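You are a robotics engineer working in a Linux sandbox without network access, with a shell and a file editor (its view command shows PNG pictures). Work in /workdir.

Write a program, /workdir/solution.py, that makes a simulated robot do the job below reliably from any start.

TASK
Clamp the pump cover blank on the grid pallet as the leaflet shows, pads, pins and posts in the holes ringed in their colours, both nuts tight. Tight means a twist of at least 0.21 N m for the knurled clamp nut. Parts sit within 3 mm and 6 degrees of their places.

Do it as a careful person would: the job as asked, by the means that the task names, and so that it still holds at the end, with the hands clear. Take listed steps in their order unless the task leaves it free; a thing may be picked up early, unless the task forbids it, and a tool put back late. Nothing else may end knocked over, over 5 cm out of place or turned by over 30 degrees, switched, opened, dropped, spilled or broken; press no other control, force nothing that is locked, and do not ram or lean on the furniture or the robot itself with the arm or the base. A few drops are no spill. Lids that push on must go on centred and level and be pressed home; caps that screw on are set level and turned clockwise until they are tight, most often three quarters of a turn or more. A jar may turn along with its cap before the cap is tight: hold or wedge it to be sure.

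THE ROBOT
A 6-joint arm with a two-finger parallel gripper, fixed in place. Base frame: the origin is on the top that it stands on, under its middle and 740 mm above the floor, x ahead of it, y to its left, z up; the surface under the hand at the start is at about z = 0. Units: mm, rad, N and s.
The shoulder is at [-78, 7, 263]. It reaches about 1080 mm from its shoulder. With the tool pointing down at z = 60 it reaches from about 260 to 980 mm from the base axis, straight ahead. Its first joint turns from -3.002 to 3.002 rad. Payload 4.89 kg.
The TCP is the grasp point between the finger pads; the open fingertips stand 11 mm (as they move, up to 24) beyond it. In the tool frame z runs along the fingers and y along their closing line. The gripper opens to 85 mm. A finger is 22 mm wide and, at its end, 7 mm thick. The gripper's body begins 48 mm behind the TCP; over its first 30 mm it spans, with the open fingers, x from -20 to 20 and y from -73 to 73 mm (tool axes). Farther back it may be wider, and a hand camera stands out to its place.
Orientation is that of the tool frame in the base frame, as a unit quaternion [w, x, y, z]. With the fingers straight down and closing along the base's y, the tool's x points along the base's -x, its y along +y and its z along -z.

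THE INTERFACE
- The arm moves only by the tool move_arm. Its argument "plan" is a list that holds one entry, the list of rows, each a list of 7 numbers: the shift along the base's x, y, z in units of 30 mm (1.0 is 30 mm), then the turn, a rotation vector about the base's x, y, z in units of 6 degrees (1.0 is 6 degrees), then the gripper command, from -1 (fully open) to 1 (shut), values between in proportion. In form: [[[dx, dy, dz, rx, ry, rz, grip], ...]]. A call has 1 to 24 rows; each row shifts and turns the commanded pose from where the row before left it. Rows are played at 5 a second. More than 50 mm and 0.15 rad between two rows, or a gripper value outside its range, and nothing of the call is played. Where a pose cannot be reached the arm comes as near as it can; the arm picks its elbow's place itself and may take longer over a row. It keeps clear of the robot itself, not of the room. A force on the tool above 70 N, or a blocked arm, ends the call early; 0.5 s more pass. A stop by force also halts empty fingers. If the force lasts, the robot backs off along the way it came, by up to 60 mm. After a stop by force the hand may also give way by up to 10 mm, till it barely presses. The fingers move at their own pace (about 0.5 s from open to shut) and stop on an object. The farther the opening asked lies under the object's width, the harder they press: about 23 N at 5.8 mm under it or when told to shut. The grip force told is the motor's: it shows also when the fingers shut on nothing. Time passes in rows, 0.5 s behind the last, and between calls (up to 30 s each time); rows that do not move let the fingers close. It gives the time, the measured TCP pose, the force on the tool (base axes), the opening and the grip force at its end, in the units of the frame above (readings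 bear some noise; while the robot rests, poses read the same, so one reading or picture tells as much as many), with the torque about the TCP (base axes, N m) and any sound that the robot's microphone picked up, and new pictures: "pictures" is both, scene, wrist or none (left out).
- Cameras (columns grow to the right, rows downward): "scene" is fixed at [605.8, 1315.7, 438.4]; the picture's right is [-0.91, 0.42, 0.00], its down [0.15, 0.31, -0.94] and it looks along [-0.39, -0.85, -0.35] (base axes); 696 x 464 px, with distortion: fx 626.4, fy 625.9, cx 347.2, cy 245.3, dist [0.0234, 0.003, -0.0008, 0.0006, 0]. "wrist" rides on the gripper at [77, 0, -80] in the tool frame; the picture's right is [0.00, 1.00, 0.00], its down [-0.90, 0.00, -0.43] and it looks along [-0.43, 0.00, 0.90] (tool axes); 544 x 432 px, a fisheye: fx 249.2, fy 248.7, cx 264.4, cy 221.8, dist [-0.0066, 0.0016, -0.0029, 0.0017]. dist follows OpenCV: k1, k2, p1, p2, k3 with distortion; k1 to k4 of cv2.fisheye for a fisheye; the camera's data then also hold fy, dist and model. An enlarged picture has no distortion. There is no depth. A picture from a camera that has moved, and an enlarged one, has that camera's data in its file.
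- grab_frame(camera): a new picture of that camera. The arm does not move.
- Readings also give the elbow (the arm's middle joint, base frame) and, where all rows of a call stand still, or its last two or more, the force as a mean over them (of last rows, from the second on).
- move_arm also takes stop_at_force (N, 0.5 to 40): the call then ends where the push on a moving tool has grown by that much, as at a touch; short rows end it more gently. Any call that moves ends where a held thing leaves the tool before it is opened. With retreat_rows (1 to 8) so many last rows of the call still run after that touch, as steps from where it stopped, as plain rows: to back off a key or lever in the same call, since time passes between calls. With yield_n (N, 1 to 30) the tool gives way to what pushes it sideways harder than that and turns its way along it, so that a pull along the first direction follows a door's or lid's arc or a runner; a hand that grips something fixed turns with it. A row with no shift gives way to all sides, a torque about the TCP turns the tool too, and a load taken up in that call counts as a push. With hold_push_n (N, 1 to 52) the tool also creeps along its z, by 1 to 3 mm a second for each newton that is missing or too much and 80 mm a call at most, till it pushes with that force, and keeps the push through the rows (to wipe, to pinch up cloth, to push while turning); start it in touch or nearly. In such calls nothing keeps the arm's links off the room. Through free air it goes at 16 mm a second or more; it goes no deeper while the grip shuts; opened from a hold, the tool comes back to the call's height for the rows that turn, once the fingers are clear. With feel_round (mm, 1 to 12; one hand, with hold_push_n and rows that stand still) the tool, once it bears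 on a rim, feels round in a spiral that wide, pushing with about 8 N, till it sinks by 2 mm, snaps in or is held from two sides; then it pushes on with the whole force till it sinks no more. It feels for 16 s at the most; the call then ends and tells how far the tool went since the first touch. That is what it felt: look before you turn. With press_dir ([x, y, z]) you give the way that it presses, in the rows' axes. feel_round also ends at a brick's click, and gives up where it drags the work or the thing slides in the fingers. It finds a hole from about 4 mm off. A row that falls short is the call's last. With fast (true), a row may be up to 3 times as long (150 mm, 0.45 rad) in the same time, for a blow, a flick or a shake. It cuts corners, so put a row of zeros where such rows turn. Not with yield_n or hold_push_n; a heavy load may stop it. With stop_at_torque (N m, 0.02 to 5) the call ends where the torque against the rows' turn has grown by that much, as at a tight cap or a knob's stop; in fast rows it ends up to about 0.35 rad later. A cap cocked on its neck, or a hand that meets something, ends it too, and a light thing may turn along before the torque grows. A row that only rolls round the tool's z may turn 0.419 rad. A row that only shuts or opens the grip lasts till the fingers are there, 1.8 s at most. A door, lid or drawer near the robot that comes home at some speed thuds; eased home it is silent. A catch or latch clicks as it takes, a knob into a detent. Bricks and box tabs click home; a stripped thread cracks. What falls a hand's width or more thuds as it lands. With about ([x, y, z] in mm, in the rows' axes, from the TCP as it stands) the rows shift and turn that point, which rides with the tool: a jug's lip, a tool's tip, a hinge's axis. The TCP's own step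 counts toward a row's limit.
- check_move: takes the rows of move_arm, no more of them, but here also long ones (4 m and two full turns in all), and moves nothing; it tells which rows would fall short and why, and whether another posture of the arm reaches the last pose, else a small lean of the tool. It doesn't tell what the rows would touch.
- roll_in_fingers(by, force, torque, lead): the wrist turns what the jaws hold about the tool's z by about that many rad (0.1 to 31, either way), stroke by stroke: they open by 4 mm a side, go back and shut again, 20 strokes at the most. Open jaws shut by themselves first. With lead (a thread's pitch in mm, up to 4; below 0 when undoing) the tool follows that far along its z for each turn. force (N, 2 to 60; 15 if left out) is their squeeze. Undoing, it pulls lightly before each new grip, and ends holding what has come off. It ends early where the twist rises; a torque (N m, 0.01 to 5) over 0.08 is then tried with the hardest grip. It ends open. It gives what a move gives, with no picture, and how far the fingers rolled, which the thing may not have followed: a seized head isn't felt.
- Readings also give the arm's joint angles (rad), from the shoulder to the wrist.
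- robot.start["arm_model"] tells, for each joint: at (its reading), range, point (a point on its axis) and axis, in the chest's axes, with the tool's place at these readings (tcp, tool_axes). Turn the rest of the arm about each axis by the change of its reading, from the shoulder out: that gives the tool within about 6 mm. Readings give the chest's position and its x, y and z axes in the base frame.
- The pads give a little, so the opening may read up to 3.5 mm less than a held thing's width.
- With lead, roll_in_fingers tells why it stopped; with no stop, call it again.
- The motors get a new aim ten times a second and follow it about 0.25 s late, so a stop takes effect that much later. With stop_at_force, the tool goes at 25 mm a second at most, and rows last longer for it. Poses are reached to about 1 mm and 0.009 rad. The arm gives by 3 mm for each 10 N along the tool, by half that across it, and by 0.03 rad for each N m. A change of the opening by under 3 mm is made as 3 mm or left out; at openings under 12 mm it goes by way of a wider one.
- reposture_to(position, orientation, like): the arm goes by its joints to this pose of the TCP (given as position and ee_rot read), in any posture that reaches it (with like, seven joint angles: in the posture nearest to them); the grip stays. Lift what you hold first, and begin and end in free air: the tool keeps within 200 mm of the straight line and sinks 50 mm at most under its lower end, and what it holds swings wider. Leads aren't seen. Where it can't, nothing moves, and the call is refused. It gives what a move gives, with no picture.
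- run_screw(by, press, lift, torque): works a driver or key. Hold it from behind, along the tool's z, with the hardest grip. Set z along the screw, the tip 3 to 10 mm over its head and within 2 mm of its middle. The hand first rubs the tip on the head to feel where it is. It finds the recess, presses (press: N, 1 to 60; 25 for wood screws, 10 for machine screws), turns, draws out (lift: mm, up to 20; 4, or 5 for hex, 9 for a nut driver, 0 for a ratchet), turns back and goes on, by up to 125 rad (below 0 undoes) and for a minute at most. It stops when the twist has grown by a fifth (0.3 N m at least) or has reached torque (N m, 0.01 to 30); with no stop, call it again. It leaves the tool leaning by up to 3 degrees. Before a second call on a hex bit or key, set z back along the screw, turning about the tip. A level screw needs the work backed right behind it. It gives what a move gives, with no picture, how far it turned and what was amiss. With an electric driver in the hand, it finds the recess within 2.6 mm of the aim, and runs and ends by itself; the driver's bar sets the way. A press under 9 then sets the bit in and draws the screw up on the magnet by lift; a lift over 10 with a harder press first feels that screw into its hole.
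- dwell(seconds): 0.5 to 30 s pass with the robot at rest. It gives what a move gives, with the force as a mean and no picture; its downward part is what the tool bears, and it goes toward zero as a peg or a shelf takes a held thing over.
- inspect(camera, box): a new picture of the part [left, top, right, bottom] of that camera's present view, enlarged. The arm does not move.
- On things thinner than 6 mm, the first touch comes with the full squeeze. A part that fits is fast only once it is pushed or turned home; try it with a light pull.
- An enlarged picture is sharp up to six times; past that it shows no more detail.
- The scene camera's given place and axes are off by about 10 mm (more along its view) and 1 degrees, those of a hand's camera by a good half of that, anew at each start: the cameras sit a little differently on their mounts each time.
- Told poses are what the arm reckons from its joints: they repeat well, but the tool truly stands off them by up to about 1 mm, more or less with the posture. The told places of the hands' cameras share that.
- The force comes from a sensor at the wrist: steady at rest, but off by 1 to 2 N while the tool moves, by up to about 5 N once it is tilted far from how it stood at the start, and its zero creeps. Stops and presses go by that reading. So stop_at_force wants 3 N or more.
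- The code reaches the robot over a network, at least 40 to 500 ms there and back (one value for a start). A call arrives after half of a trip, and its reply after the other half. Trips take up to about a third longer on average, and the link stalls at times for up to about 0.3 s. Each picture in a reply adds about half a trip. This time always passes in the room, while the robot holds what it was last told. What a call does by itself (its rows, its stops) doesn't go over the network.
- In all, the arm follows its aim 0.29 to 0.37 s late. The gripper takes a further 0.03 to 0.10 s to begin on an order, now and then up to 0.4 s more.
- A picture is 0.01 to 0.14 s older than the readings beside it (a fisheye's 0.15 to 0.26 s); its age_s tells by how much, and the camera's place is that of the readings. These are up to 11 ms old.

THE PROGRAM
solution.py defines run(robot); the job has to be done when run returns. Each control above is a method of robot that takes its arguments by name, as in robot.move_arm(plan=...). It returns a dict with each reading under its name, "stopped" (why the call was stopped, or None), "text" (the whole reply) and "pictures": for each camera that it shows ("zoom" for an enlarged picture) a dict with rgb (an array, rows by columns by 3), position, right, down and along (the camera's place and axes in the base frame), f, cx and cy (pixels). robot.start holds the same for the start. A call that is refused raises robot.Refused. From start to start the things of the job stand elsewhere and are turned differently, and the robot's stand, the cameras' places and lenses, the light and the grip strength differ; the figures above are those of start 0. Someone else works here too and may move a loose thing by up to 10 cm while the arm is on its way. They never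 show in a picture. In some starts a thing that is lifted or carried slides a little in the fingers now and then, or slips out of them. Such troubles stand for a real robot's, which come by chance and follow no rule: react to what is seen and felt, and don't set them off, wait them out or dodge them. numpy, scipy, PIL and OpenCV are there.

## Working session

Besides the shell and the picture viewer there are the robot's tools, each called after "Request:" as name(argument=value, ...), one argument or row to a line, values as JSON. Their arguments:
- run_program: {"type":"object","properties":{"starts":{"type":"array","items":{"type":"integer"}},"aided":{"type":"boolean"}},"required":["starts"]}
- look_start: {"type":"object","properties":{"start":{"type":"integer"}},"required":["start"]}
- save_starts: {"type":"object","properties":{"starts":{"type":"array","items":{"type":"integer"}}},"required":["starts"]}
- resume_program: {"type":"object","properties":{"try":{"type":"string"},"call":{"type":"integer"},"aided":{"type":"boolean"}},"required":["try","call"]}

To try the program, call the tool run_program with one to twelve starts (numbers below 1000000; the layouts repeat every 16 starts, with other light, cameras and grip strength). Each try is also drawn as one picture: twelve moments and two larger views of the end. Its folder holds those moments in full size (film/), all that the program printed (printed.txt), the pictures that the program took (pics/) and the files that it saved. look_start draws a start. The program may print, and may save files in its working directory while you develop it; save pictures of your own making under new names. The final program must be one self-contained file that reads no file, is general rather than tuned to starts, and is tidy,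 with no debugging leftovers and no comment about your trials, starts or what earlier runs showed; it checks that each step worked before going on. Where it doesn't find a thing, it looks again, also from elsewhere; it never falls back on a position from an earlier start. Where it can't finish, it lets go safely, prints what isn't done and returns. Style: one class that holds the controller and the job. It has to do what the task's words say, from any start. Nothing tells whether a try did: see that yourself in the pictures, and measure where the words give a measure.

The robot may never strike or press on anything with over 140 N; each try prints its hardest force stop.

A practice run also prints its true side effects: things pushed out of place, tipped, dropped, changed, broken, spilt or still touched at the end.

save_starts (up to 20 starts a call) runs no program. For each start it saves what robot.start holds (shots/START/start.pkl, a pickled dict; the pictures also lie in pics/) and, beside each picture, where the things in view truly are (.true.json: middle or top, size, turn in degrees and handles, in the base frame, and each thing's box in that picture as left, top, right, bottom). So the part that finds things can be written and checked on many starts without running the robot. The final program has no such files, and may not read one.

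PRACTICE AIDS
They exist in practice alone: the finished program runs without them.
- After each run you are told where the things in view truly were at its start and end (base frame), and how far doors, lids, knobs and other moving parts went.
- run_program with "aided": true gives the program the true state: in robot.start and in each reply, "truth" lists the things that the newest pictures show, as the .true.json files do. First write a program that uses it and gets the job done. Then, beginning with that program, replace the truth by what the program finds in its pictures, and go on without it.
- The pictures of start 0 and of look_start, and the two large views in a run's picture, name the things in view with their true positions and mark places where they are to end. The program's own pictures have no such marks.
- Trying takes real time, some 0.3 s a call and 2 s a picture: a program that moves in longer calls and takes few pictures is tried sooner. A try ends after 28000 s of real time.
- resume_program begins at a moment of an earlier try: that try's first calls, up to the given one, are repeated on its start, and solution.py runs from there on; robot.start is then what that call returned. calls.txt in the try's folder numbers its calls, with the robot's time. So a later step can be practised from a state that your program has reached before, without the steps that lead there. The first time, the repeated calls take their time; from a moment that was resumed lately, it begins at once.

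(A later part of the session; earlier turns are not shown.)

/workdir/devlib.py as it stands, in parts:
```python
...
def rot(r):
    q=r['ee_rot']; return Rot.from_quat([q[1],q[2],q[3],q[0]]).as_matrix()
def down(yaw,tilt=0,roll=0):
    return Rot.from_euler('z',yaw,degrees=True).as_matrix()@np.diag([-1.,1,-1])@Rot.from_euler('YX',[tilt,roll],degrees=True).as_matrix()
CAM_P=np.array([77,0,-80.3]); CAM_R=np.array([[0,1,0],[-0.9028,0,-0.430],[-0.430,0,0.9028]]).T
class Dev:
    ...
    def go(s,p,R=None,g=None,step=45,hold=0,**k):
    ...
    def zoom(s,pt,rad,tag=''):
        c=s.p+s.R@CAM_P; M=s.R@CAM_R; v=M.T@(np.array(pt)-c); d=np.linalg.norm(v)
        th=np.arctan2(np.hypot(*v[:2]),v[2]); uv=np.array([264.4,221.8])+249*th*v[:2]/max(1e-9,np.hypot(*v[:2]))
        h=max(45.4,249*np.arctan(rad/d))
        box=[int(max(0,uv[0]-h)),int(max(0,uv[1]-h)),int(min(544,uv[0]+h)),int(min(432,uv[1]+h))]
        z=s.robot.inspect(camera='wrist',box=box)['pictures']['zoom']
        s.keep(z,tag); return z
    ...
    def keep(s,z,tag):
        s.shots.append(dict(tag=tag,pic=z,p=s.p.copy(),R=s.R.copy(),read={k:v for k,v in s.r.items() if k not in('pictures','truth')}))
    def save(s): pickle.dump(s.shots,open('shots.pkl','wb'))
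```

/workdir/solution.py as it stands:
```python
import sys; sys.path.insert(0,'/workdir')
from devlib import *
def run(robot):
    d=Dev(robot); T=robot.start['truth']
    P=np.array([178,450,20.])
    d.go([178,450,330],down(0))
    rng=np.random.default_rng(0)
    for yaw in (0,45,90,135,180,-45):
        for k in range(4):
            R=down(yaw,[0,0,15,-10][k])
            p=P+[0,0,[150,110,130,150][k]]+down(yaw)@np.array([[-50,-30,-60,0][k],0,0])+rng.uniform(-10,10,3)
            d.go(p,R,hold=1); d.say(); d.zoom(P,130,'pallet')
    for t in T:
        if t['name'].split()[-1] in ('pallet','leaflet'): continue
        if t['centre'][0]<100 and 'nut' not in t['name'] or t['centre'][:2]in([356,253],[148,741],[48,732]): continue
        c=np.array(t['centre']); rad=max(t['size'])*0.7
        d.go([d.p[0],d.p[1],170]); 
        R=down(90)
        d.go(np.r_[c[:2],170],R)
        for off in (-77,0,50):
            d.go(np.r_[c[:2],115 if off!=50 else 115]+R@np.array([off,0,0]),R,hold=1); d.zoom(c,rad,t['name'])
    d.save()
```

View /workdir/t.png

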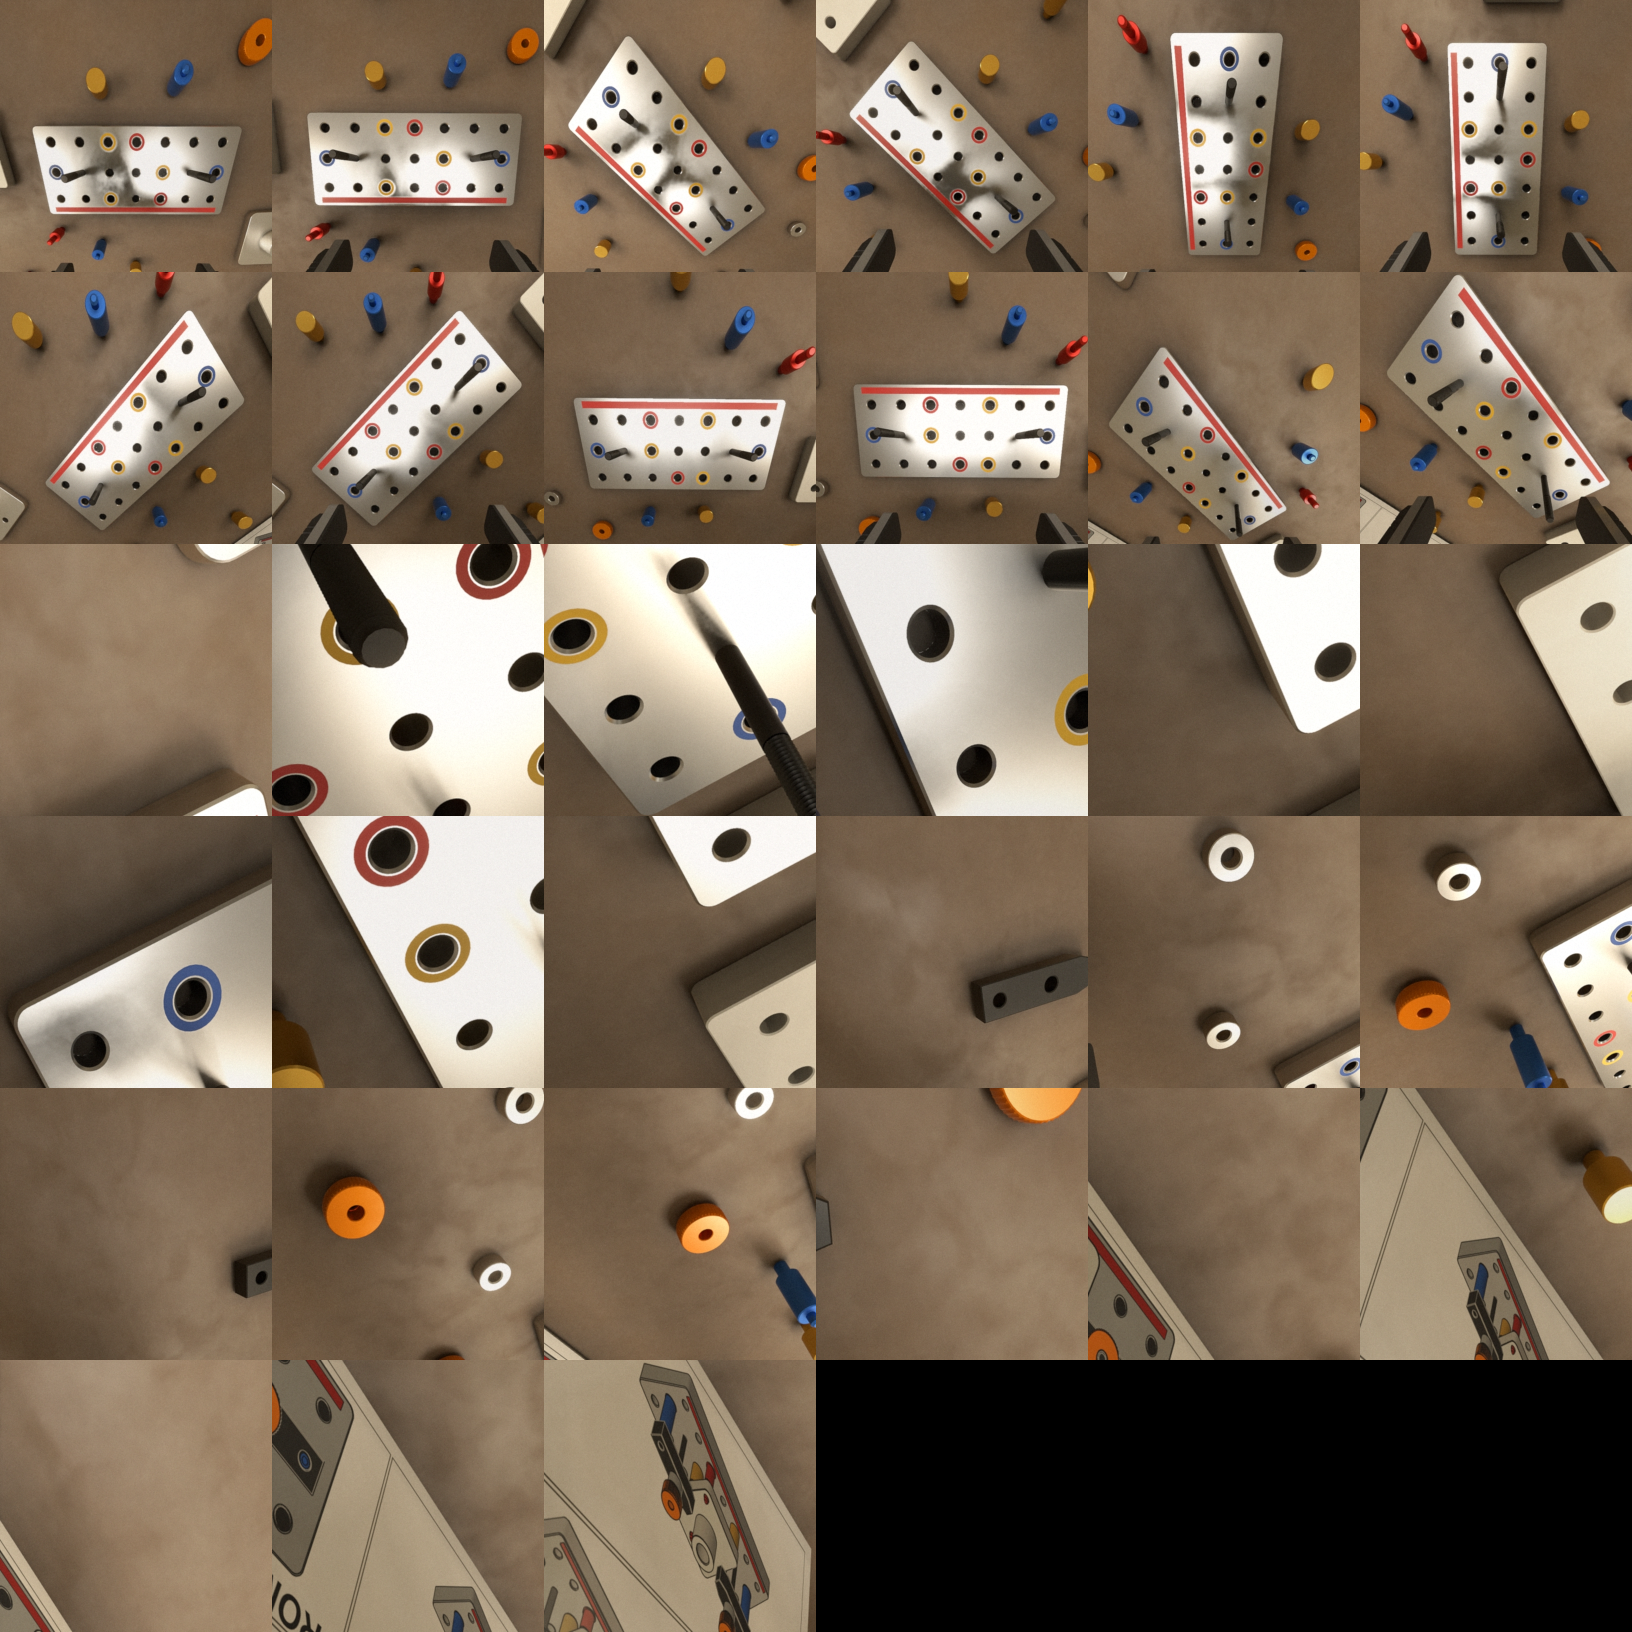

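```bash
cd /workdir; cat > cal1.py <<'EOF'
import pickle,numpy as np,cv2
from scipy.spatial.transform import Rotation as Rot
from scipy.optimize import least_squares
from scipy.ndimage import map_coordinates, gaussian_filter1d
from devlib import *
S=pickle.load(open('runs/007_start0/shots.pkl','rb'))[:24]
RINGS=[(-1,1,'y'),(0,1,'r'),(-3,0,'b'),(3,0,'b'),(1,0,'y'),(-1,-1,'y'),(1,-1,'r')]
def cam(p,he):
    M=np.array([p['right'],p['down'],p['along']]).T
    u,_,vt=np.linalg.svd(M); M=u@vt
    return p['position']+M@he[:3], M@Rot.from_rotvec(he[3:]).as_matrix()
def proj(p,c,M,P,fs=1):
    v=(P-c)@M; return np.stack([p['cx']+fs*p['f']*v[...,0]/v[...,2],p['cy']+fs*p['f']*v[...,1]/v[...,2]],-1)
ang=np.linspace(0,2*np.pi,32,endpoint=False); E=np.stack([np.cos(ang),np.sin(ang),0*ang],-1)
def pts(x,i,j,dr=0):
    a=x[3]; u=np.array([np.cos(a),np.sin(a),0]); v=np.array([-np.sin(a),np.cos(a),0])
    return x[:3]+i*x[4]*u+j*x[5]*v+(x[6]+dr)*E
def col(rgb,k):
    r,g,b=[rgb[...,i].astype(np.float32)+8 for i in range(3)]
    return {'y':(g-b)/(g+b),'r':(r-g)/(r+g),'b':(b-r)/(b+r)}[k]
x=np.array([178,450,20,np.pi/2,35,35,9.,0,0,0,0,0,0])
for it,w in enumerate((12,8,4,3,2,2)):
    obs=[]
    for n,s in enumerate(S):
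        p=s['pic']; c,M=cam(p,x[7:13])
        if it==0:
            best=[]
            F={k:cv2.GaussianBlur(col(p['rgb'],k),(0,0),1.5) for k in 'yrb'}
        for i,j,k in RINGS:
            q=proj(p,c,M,pts(x,i,j)); nn=proj(p,c,M,pts(x,i,j,.1))-q; nn/=np.linalg.norm(nn,axis=1)[:,None]
            if q.min()<15 or q.max()>528: continue
            F=col(p['rgb'],k)
            if it==0:
                q2=proj(p,c,M,pts(x,i,j,-1.2)); G=cv2.GaussianBlur(F,(0,0),1.5)
                D=np.stack(np.meshgrid(np.arange(-22,23),np.arange(-22,23)),-1).reshape(-1,2)
                sc=map_coordinates(G,(q2[None]+D[:,None]).T[::-1],order=1).mean(0)
                obs.append((n,i,j,q+D[sc.argmax()],nn,np.ones(32))); continue
            t=np.arange(-w,w+.01,.25)
            pr=map_coordinates(F,(q[:,None]+nn[:,None]*t[None,:,None]).transpose(2,0,1)[::-1],order=1)
            g=-gaussian_filter1d(pr,3,axis=1,order=1,mode='nearest'); b=g.argmax(1).clip(1,len(t)-2); r=np.arange(32)
            a0,a1,a2=g[r,b-1],g[r,b],g[r,b+1]; off=t[b]+.25*np.clip((a0-a2)/(2*(a0-2*a1+a2)-1e-9),-1,1)
            obs.append((n,i,j,q+nn*off[:,None],nn,(a1>0.4*np.median(a1))*1.))
    def res(x,per=None):
        out=[];C=[cam(s['pic'],x[7:13]+(0 if per is None else per[n])) for n,s in enumerate(S)]
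        for n,i,j,q,nn,wt in obs:
            out.append(((proj(S[n]['pic'],*C[n],pts(x,i,j))-q)*nn).sum(1)*wt)
        return np.concatenate(out)
    r=least_squares(res,x,loss='soft_l1',f_scale=.5,x_scale='jac'); x=r.x
    print(np.round(x,4),np.median(abs(r.fun)))
# per-view shift of the pallet
for n,s in enumerate(S):
    p=s['pic']; c,M=cam(p,x[7:13]); o=[o for o in obs if o[0]==n]
    f=lambda d:np.concatenate([((proj(p,c,M,pts(x+np.r_[d,np.zeros(9)],i,j))-q)*nn).sum(1)*wt for _,i,j,q,nn,wt in o])
    r=least_squares(f,np.zeros(4),loss='soft_l1',f_scale=.3)
    Mt=np.array([p['right'],p['down'],p['along']]).T
    if n==0: CR=s['R'].T@Mt
    Rt=Mt@CAM_R.T; pt=p['position']-Rt@CAM_P
    print(n,'vis',np.round(r.x[:3],2),round(r.x[3],4),'res %.2f'%np.median(abs(r.fun)),'camTCP-read',np.round(pt-s['read']['position'],2),'camTCP-cmd',np.round(pt-s['p'],2),np.round(Rot.from_matrix(Rt@s['R'].T).as_rotvec()*1000,1),np.round(Rot.from_matrix(Rt@rot(s['read']).T).as_rotvec()*1000,1))
EOF
python3 cal1.py
```

```text
[ 1.745281e+02  4.494591e+02  1.847260e+01  1.571700e+00  3.513060e+01
  3.513930e+01  9.000800e+00 -3.187000e+00  1.798100e+00  1.517900e+00
  5.400000e-03 -2.000000e-03 -5.500000e-03] 0.2963506055206033
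[ 1.745137e+02  4.494358e+02  1.830460e+01  1.570600e+00  3.510680e+01
  3.509850e+01  9.240300e+00 -3.149500e+00  1.942800e+00  1.711800e+00
  6.400000e-03 -2.300000e-03 -4.500000e-03] 0.18904743669916213
[ 1.745142e+02  4.494346e+02  1.829520e+01  1.570700e+00  3.510540e+01
  3.509800e+01  9.239700e+00 -3.161700e+00  1.933700e+00  1.728600e+00
  6.400000e-03 -2.200000e-03 -4.600000e-03] 0.18809436175734154
[ 1.745143e+02  4.494348e+02  1.829320e+01  1.570700e+00  3.510540e+01
  3.509840e+01  9.239500e+00 -3.166500e+00  1.924700e+00  1.726000e+00
  6.300000e-03 -2.200000e-03 -4.600000e-03] 0.18793066133845515
[ 1.745147e+02  4.494355e+02  1.828790e+01  1.570800e+00  3.510560e+01
  3.509950e+01  9.229700e+00 -3.178700e+00  1.909500e+00  1.722200e+00
  6.300000e-03 -2.100000e-03 -4.600000e-03] 0.18199798799702988
[ 1.745147e+02  4.494355e+02  1.828800e+01  1.570800e+00  3.510550e+01
  3.509950e+01  9.229200e+00 -3.178900e+00  1.909700e+00  1.723000e+00
  6.300000e-03 -2.100000e-03 -4.600000e-03] 0.1819999453002851
0 vis [-0.09 -0.17  0.09] 0.0002 res 0.12 camTCP-read [-0.59 -0.43  0.31] camTCP-cmd [-0.63 -0.83  0.29] [ 0.9 -0.1 -1.3] [ 0.9 -2.1  0.7]
1 vis [ 0.02  0.07 -0.03] -0.0 res 0.14 camTCP-read [-0.22 -0.41 -0.01] camTCP-cmd [-0.65 -0.47 -0.37] [ 1.2  0.2 -1.3] [1.2 0.2 0.7]
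2 vis [-0.19  0.05 -0.2 ] 0.0003 res 0.14 camTCP-read [-0.81 -0.46  0.16] camTCP-cmd [-0.94 -0.85 -0.11] [ 4.7  1.  -0.3] [ 0.7 -0.1  0.2]
3 vis [ 0.11 -0.06  0.09] 0.0006 res 0.16 camTCP-read [-0.4  -0.23  0.27] camTCP-cmd [-0.51 -0.55  0.11] [ 1.9 -1.9 -0.6] [-0.1 -0.2 -0.8]
4 vis [ 0.15  0.11 -0.12] -0.0003 res 0.12 camTCP-read [-0.16 -0.43  0.09] camTCP-cmd [-0.76 -0.16  0.1 ] [ 3.9 -5.1 -1.7] [ 1.7  0.5 -2.2]
5 vis [ 0.05 -0.14 -0.02] 0.0009 res 0.13 camTCP-read [-0.25 -0.25  0.29] camTCP-cmd [-0.88 -0.42 -0.24] [ 3.6 -5.2 -1.6] [ 1.4  0.4 -0.3]
6 vis [-0.02 -0.01 -0.04] 0.0003 res 0.12 camTCP-read [-0.65 -0.45  0.27] camTCP-cmd [-1.27  0.17  0.11] [-0.1 -4.4 -0.7] [ 0.7 -0.7 -0.3]
7 vis [ 0.21 -0.07 -0.2 ] 0.0008 res 0.14 camTCP-read [-0.09 -0.28 -0.05] camTCP-cmd [-0.88 -0.89  0.31] [ 3.3 -4.  -1.1] [-0.   0.   0.9]
8 vis [-0.26  0.56  0.25] 0.0001 res 0.11 camTCP-read [-0.63  0.24  0.44] camTCP-cmd [-1.63 -0.13  0.2 ] [ 4.3  2.2 -1.9] [2.9 0.7 0.9]
9 vis [-0.08  0.    0.18] -0.0006 res 0.09 camTCP-read [-0.68 -0.26  0.32] camTCP-cmd [-1.8  -0.97  0.11] [ 4.2  1.8 -2.1] [-0.1  0.4  0.7]
10 vis [ 0.01  0.11 -0.13] -0.0 res 0.15 camTCP-read [-0.58 -0.14  0.15] camTCP-cmd [-1.65 -0.92  0.25] [ 2.7 -0.5 -3.2] [ 1.9 -0.1 -0.4]
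11 vis [-0.02 -0.11 -0.07] -0.0008 res 0.18 camTCP-read [-0.3  -0.15  0.17] camTCP-cmd [-1.43 -0.36  0.07] [ 4.2 -0.2  2.5] [ 0.3  0.  -0.4]
12 vis [ 0.06 -0.18  0.17] -0.0011 res 0.12 camTCP-read [-0.71 -0.47  0.75] camTCP-cmd [-1.37 -0.61  0.37] [0.4 4.1 2.6] [ 1.5  1.5 -1.3]
13 vis [ 0.02 -0.05  0.14] -0.0007 res 0.11 camTCP-read [-0.59 -0.23  0.25] camTCP-cmd [-1.43 -0.57 -0.08] [0.8 3.8 2.5] [ 1.8  1.2 -1.4]
14 vis [-0.08 -0.07 -0.04] 0.0006 res 0.14 camTCP-read [-0.64 -0.3   0.03] camTCP-cmd [-1.3  -0.58  0.5 ] [4.4 1.5 0.4] [ 2.3  1.1 -0.6]
15 vis [-0.09 -0.09  0.18] -0.0008 res 0.18 camTCP-read [-0.73 -0.29  0.46] camTCP-cmd [-1.54 -0.64  0.8 ] [6.8 0.6 0.3] [ 0.7 -0.2  0.5]
16 vis [ 0.07  0.11 -0.13] -0.0004 res 0.14 camTCP-read [-0.67 -0.11  0.37] camTCP-cmd [-1.05 -1.07  0.13] [-1.1  2.1  4.3] [ 0.9  0.1 -1.7]
17 vis [0.03 0.16 0.17] 0.0003 res 0.12 camTCP-read [-0.75  0.04  0.34] camTCP-cmd [-1.73 -0.99  0.37] [-0.6  1.9  4. ] [ 1.4 -0.1 -0. ]
18 vis [ 0.07  0.07 -0.2 ] 0.0005 res 0.11 camTCP-read [-0.41 -0.12  0.17] camTCP-cmd [-1.03 -1.42 -0.34] [3.7 1.2 3.2] [1.9 2.3 1. ]
19 vis [ 0.09 -0.16 -0.06] 0.0001 res 0.14 camTCP-read [-0.7  -0.73  0.07] camTCP-cmd [-0.72 -1.24  0.53] [4.5 1.9 2.4] [0.3 0.2 0.8]
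20 vis [ 0.05  0.03 -0.23] -0.0008 res 0.13 camTCP-read [-0.5  -0.53 -0.12] camTCP-cmd [-19.24  22.66  -0.94] [ -131.1    50.8 -1500.3] [ 0.3  1.9 -0.1]
21 vis [-0.02 -0.02 -0.23] -0.0 res 0.14 camTCP-read [-0.63 -0.61  0.08] camTCP-cmd [-19.75  22.43  -1.16] [ -131.1    50.6 -1501. ] [ 1.  -0.  -0.8]
22 vis [-0.11 -0.07  0.12] -0.0003 res 0.14 camTCP-read [-0.66 -0.32  0.3 ] camTCP-cmd [-30.78  29.97 -11.4 ] [ -417.    100.5 -1465.5] [ 1.7  1.1 -0.3]
23 vis [-0.01  0.03 -0.33] 0.0003 res 0.11 camTCP-read [-0.45 -0.48  0.19] camTCP-cmd [-30.96  29.53 -11.15] [   51.9  -351.4 -1488.8] [1.8 1.2 1.2]
```

```bash
cd /workdir
cat > kin.py <<'EOF'
import numpy as np
def ik(p,R):
    z=R[:,2]; W=p-242.3*z; d=W[:2]-[60,0]; r=np.hypot(*d)
    q1=np.arctan2(d[1],d[0])-np.arcsin(134/r)
    e=np.array([np.cos(q1),np.sin(q1),0]); l=np.array([-e[1],e[0],0])
    n=np.cross(l,z); n/=np.linalg.norm(n)
    w2=W+100*n; w1=w2-127*l
    a,b=(w1-[60,0,263])@e, w1[2]-263
    c=(a*a+b*b-425**2-392**2)/(2*425*392); q3=np.arccos(c)
    q2=np.arctan2(a,b)-np.arctan2(392*np.sin(q3),425+392*c)
    q4=q2+q3+np.arctan2(-n[2],-n@e)
    q5=np.arccos(np.clip(z@l,-1,1))
    q6=np.arctan2(-R[:,1]@n,R[:,0]@n)
    return np.array([q1,q2,q3,q4,q5,q6])
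if __name__=='__main__':
    import pickle
    from devlib import rot
    S=pickle.load(open('runs/007_start0/shots.pkl','rb'))
    for s in S[::4]+S[22:25]:
        r=s['read']; print(np.round(ik(np.array(r['position']),rot(r)),3),r['joint angles'])
EOF
python3 kin.py
```

```text
[0.919 0.19  2.166 2.355 1.569 0.921] [0.92, 0.19, 0.0, 2.166, 2.356, 1.571, 0.922]
[0.979 0.217 2.085 2.307 1.574 0.193] [0.977, 0.216, 0.0, 2.086, 2.307, 1.573, 0.194]
[ 1.069  0.227  2.052  2.28   1.569 -0.499] [1.068, 0.227, 0.0, 2.054, 2.281, 1.567, -0.501]
[ 1.134  0.206  2.084  2.288  1.569 -1.226] [1.134, 0.206, 0.0, 2.084, 2.288, 1.569, -1.227]
[ 1.145  0.125  2.194  2.316  1.57  -2.003] [1.145, 0.126, 0.0, 2.194, 2.316, 1.571, -2.002]
[ 0.939  0.165  2.164  2.217  1.513 -3.06 ] [0.939, 0.166, 0.0, 2.164, 2.217, 1.511, -3.061]
[ 1.278  0.571  1.76   2.129  1.866 -3.013] [1.278, 0.571, 0.0, 1.761, 2.131, 1.866, -3.014]
[ 1.31   0.249  2.292  2.328  1.863 -2.967] [1.311, 0.25, 0.0, 2.293, 2.33, 1.864, -2.967]
[ 1.27   0.278  2.254  2.33   1.871 -3.01 ] [1.271, 0.279, 0.0, 2.255, 2.332, 1.873, -3.007]
[ 1.499    nan    nan    nan  1.819 -2.779] [1.499, 1.381, 0.0, 0.021, 1.143, 1.817, -2.78]
[ 1.626  0.574  1.554  1.842  1.784 -2.654] [1.627, 0.574, 0.0, 1.553, 1.841, 1.784, -2.655]
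[ 1.737  0.38   1.859  1.934  1.75  -2.543] [1.737, 0.38, 0.0, 1.859, 1.934, 1.751, -2.545]
[ 0.944  0.233  2.174  2.3    1.458 -3.06 ] [0.944, 0.234, 0.0, 2.175, 2.302, 1.457, -3.061]
[ 1.249  0.335  1.907  1.983  1.808 -2.685] [1.25, 0.335, 0.0, 1.908, 1.984, 1.808, -2.686]
[ 1.278  0.571  1.76   2.129  1.866 -3.013] [1.278, 0.571, 0.0, 1.761, 2.131, 1.866, -3.014]/workdir/kin.py:9: RuntimeWarning: invalid value encountered in arccos
  c=(a*a+b*b-425**2-392**2)/(2*425*392); q3=np.arccos(c)
```

```bash
cd /workdir; cat > solution.py <<'EOF'
import sys; sys.path.insert(0,'/workdir')
from devlib import *
def run(robot):
    d=Dev(robot); T=robot.start['truth']
    P=np.array([178,450,20.])
    d.go([178,450,330],down(0)); d.go([200,450,200],down(90))
    for tgt,c,rad in (('pad',[331,452,16],22),('post',[287,395,26],34),('pin',[356,253,24],32),('blank',[278,673,17],75),('arm',[206,821,8],52),('washer',[148,741,5],18),('nut',[48,732,7],22),('stud',[175,520,60],40)):
        c=np.array(c,float)
        R=down(90) if tgt!='nut' else down(135)
        d.go([d.p[0],d.p[1],150]); d.go(np.r_[c[:2],150],R)
        for off,z,tilt in ((-77,110,0),(0,110,0),(0,115,-30)):
            if tgt=='stud': z+=20
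            Rt=R@Rot.from_euler('y',tilt,degrees=True).as_matrix()
            d.go(np.r_[c[:2],z]+R@np.array([off+(50 if tilt else 0),0,0]),Rt,hold=1); d.zoom(c,rad,tgt)
    d.go([d.p[0],d.p[1],180],down(90)); d.go([330,560,150],down(90)); d.go([330,560,100])
    for ax in (0,1,2):
        out=[]
        for s in [.3]*4+[-.3]*4+[0,0]:
            v=np.zeros(3); v[ax]=s
            d.go(d.p+v); out.append(np.round(d.r['position']-np.array([330,560,100]),1).tolist())
        print(ax,out)
    sc=robot.start['pictures']['scene']
    def szoom(pt,h):
        v=np.array([sc['right'],sc['down'],sc['along']])@(pt-sc['position']); u=sc['f']*v[:2]/v[2]+[sc['cx'],sc['cy']]
        z=robot.inspect(camera='scene',box=[int(u[0]-h*1.5),int(u[1]-h),int(u[0]+h*1.5),int(u[1]+h)])['pictures']['zoom']; d.keep(z,'hand')
    for yaw,g in ((70,-1),(70,.45),(160,.45)):
        d.go([330,560,60],down(yaw),g,hold=4); szoom(d.p+[0,0,70],95)
    d.save()
EOF
```

```text
(no output)
```

Request:
run_program(
  starts=[0],
  aided=true,
)

```text
start 0: the program ran to its end; ended at 126 s after 105 calls; force stops 0; side effects: none; picture: runs/008_start0/film.png
truly, at the start (base frame, mm): rest pad middle [331.0, 452.0, 16.0], turned 111.0 degrees; rest pad middle [87.0, 407.0, 16.0], turned 93.0 degrees; rest pad middle [-9.0, 408.0, 16.0], turned -173.0 degrees; locating pin middle [356.0, 253.0, 24.0], turned -84.0 degrees; locating pin middle [265.0, 330.0, 24.0], turned 139.0 degrees; heel post middle [85.0, 491.0, 26.0], turned 0.0 degrees; heel post middle [287.0, 395.0, 26.0], turned 129.0 degrees; pump cover blank middle [278.0, 673.0, 17.0], turned 93.0 degrees; clamp arm middle [206.0, 821.0, 8.0], turned 170.0 degrees; thick washer middle [105.0, 641.0,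 5.0], turned 89.0 degrees; clamp arm middle [-69.0, 734.0, 8.0], turned 157.0 degrees; thick washer middle [148.0, 741.0, 5.0], turned 32.0 degrees; knurled clamp nut middle [48.0, 732.0, 7.0], turned -123.0 degrees; knurled clamp nut middle [50.0, 572.0, 7.0], turned 159.0 degrees; pallet leaflet middle [-155.0, 469.0, 133.0], turned 94.0 degrees; grid pallet middle [178.0, 450.0, 42.0], turned 90.0 degrees
truly, at the end (base frame, mm): rest pad middle [331.0, 452.0, 16.0], turned 111.0 degrees; rest pad middle [87.0, 407.0, 16.0], turned 93.0 degrees; rest pad middle [-9.0, 408.0, 16.0], turned -173.0 degrees; locating pin middle [356.0, 253.0, 24.0], turned -84.0 degrees; locating pin middle [265.0, 330.0, 24.0], turned 139.0 degrees; heel post middle [85.0, 491.0, 26.0], turned 0.0 degrees; heel post middle [287.0, 395.0, 26.0], turned 129.0 degrees; pump cover blank middle [278.0, 673.0, 17.0], turned 93.0 degrees; clamp arm middle [206.0, 821.0, 8.0], turned 170.0 degrees; thick washer middle [105.0, 641.0, 5.0], turned 89.0 degrees; clamp arm middle [-69.0, 734.0, 8.0], turned 157.0 degrees; thick washer middle [148.0, 741.0, 5.0], turned 32.0 degrees; knurled clamp nut middle [48.0, 732.0, 7.0], turned -123.0 degrees; knurled clamp nut middle [50.0, 572.0, 7.0], turned 159.0 degrees; grid pallet middle [178.0, 450.0, 42.0], turned 90.0 degrees; pin holder middle [150.0, 190.0, 9.0], turned 90.0 degrees
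0 [[-1.2, 0.7, -1.6], [0.2, 0.9, -1.8], [0.0, 0.9, -1.7], [0.0, 0.9, -1.7], [0.0, 0.9, -1.7], [0.0, 0.9, -1.7], [0.0, 0.9, -1.7], [-1.5, 0.7, -1.7], [-1.5, 0.7, -1.7], [-1.5, 0.6, -1.7]]
1 [[-1.0, 1.2, -1.7], [-1.0, 1.3, -1.7], [-1.0, 1.3, -1.7], [-1.0, 1.3, -1.7], [-1.0, 1.3, -1.7], [-1.0, 1.3, -1.7], [-1.0, 1.3, -1.7], [-1.0, 1.3, -1.7], [-1.0, 1.3, -1.7], [-1.0, 1.3, -1.7]]
2 [[-1.0, 1.3, -1.7], [-1.3, 0.3, -0.8], [-1.3, 0.3, -0.8], [-1.3, 0.4, -0.8], [-1.3, 0.4, -0.8], [-1.3, 0.4, -0.8], [-1.3, 0.3, -0.8], [-1.3, 0.7, -1.7], [-1.3, 0.7, -1.7], [-1.3, 0.7, -1.7]]
```

```bash
cd /workdir; python3 -c "
import pickle,numpy as np,cv2
from devlib import *; from kin import ik
np.set_printoptions(linewidth=200,suppress=True)
for run,N in (('007',20),('008',24)):
  S=pickle.load(open(f'runs/{run}_start0/shots.pkl','rb'))[:N]; last=0
  for s in S:
    p=s['pic']; Mt=np.array([p['right'],p['down'],p['along']]).T; Rt=Mt@CAM_R.T; pt=p['position']-Rt@CAM_P
    q=ik(pt,Rt); qc=ik(s['p'],s['R']); print(np.round((q-qc)*1000,1),np.round((qc-last)*1000).astype(int)); last=qc
S=pickle.load(open('runs/008_start0/shots.pkl','rb'))
ims=[cv2.resize(s['pic']['rgb'][...,::-1],(272,272),interpolation=cv2.INTER_AREA) for s in S[:24]]
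cv2.imwrite('t.png',np.vstack([np.hstack(ims[i:i+6]) for i in range(0,len(ims),6)]))
cv2.imwrite('t2.png',np.hstack([s['pic']['rgb'][:,150:550,::-1] for s in S[24:]]))
"
```

```text
[-0.2 -3.   3.   0.8 -0.5  1.1] [ 920  191 2165 2356 1571  920]
[ 0.2 -0.8  2.9  3.  -0.8  1.5] [72 47 22 69  0 72]
[-1.7 -3.4  6.3  5.1 -3.6 -2.1] [-174   35 -132 -278 -190 -192]
[ 0.9 -1.8  3.2  3.7  0.9  1.5] [277 -82 156 336 345 288]
[ 2.1 -2.6  5.2  8.6  2.   3.8] [-119   27 -130 -183 -155 -898]
[ 2.4 -1.7  5.8  9.9  2.5  4.1] [ 51  74  57 131   0  51]
[ 3.6 -1.4  2.   3.2  2.6  5.1] [ -52   99 -248 -406  -49  -58]
[ 2.  -3.3  5.3  6.6  2.4  2.8] [  91 -278  401  548   97   94]
[ 0.8 -2.8  4.   4.  -3.9  2.7] [   2  115 -242 -295  -48 -779]
[ 0.4 -4.   6.5  5.2 -3.6  2.5] [-27  66  77 142   0 -27]
[ 1.3 -4.   5.6  3.8 -1.7  4.2] [  87  118 -270 -389  111  100]
[ 0.9 -2.6  4.8  5.7 -2.4 -1.3] [-169 -301  453  534 -211 -175]
[ 0.1 -2.5  1.6 -2.3 -3.8 -2.6] [ 174   93 -226 -276  100 -618]
[ 0.2 -1.6  2.3 -0.3 -3.8 -2.4] [-41  68  99 167   0 -41]
[ 0.8 -4.   4.6  4.2 -2.7  0.2] [ 163   52 -171 -240  233  177]
[-0.7 -6.   6.6  5.4 -4.7 -0.9] [-351 -220  237  159 -406 -363]
[ 0.4 -2.5  1.9 -2.4 -1.5 -3.9] [ 241   21  -56  -57  173 -546]
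[ 1.7 -3.2  2.5 -2.2 -1.4 -2.2] [-46 128  40 168   0 -46]
[ 0.  -3.4  7.1  7.6 -2.5 -3.1] [182 -71  49  54 251 173]
[-2.4 -5.2  5.5  2.  -3.7 -5.3] [-354   -9 -119 -310 -390 -352]
[ 0.5 -3.1  3.8  1.3 -2.1  0.2] [ 870  508 1866 2374 1571 -701]
[ 0.5 -2.1  1.8 -0.1 -2.3  0.3] [ -96 -118  201   83    0  -96]
[-1.9 -2.6  3.  -0.3 -4.  -0.6] [-321  -76  401  572 -466 -262]
[ 1.  -0.9  1.2  0.4  0.1  1.8] [ 411   71 -391 -568  466  352]
[ 1.  -1.6  1.5  0.2  0.1  2.1] [-113 -122  192   70    0 -113]
[ 3.8 -4.   0.1 -2.5  3.9  3.5] [-406  -80  397  510 -490 -358]
[ 0.4 -3.   5.9  5.1 -1.4  1.4] [ 188   57 -363 -499  490  140]
[-0.3 -1.9  4.3  4.5 -2.2  0.7] [-177 -106  145   39    0 -177]
[-3.2 -4.2  5.8  2.2 -3.7 -4.9] [-538 -121  230    6 -514 -565]
[-1.1 -3.2  5.4  3.  -2.4 -1.8] [ 1297   854 -1480  -522   514  1325]
[ 1.2 -2.3  3.8  2.4 -2.3  0.2] [ -49 -153  293  139    0  -49]
[ 3.6 -1.2  2.   2.7  5.1  3.7] [-153 -130  518  817 -310  -85]
[-0.  -9.2 19.  10.2 -2.8  1.2] [  348   709 -1661 -1381   310   280]
[ 0.6 -2.3  7.4  6.  -2.8  1.8] [ -28 -295  594  299    0  -28]
[ 2.7 -0.4  1.   0.4  4.5  4.7] [ -86 -222  679  942 -207  -35]
[ 0.6 -4.1 10.7  9.8 -1.9  2. ] [ 153  192 -620 -912  207  101]
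[ 1.  -2.1  6.3  7.9 -1.5  2. ] [ -28 -176  342  166    0  -28]
[ 1.7  2.1 -0.3  2.  -1.1  4.8] [ -89 -150  568  909 -190  -41]
[ 2.4  2.3 -3.2 -2.7  0.4  2.9] [ 301  244 -750 -996  190 -532]
[ 2.8  1.2 -0.9 -0.3  0.5  3.2] [ -81 -123  237  114    0  -81]
[ 2.   2.1  3.4 11.2 -0.8  5.5] [-227 -119  399  497 -481 -173]
[3.4 2.3 0.5 3.1 2.4 1.6] [ -18 -146   15 -347  481  714]
[ 5.   3.1 -1.   3.1  2.3  3.4] [ -59 -138  226   88    0  -59]
[ 2.3  4.9  2.1 10.6 -1.3  3. ] [-220  -86  477  810 -325 -150]
```

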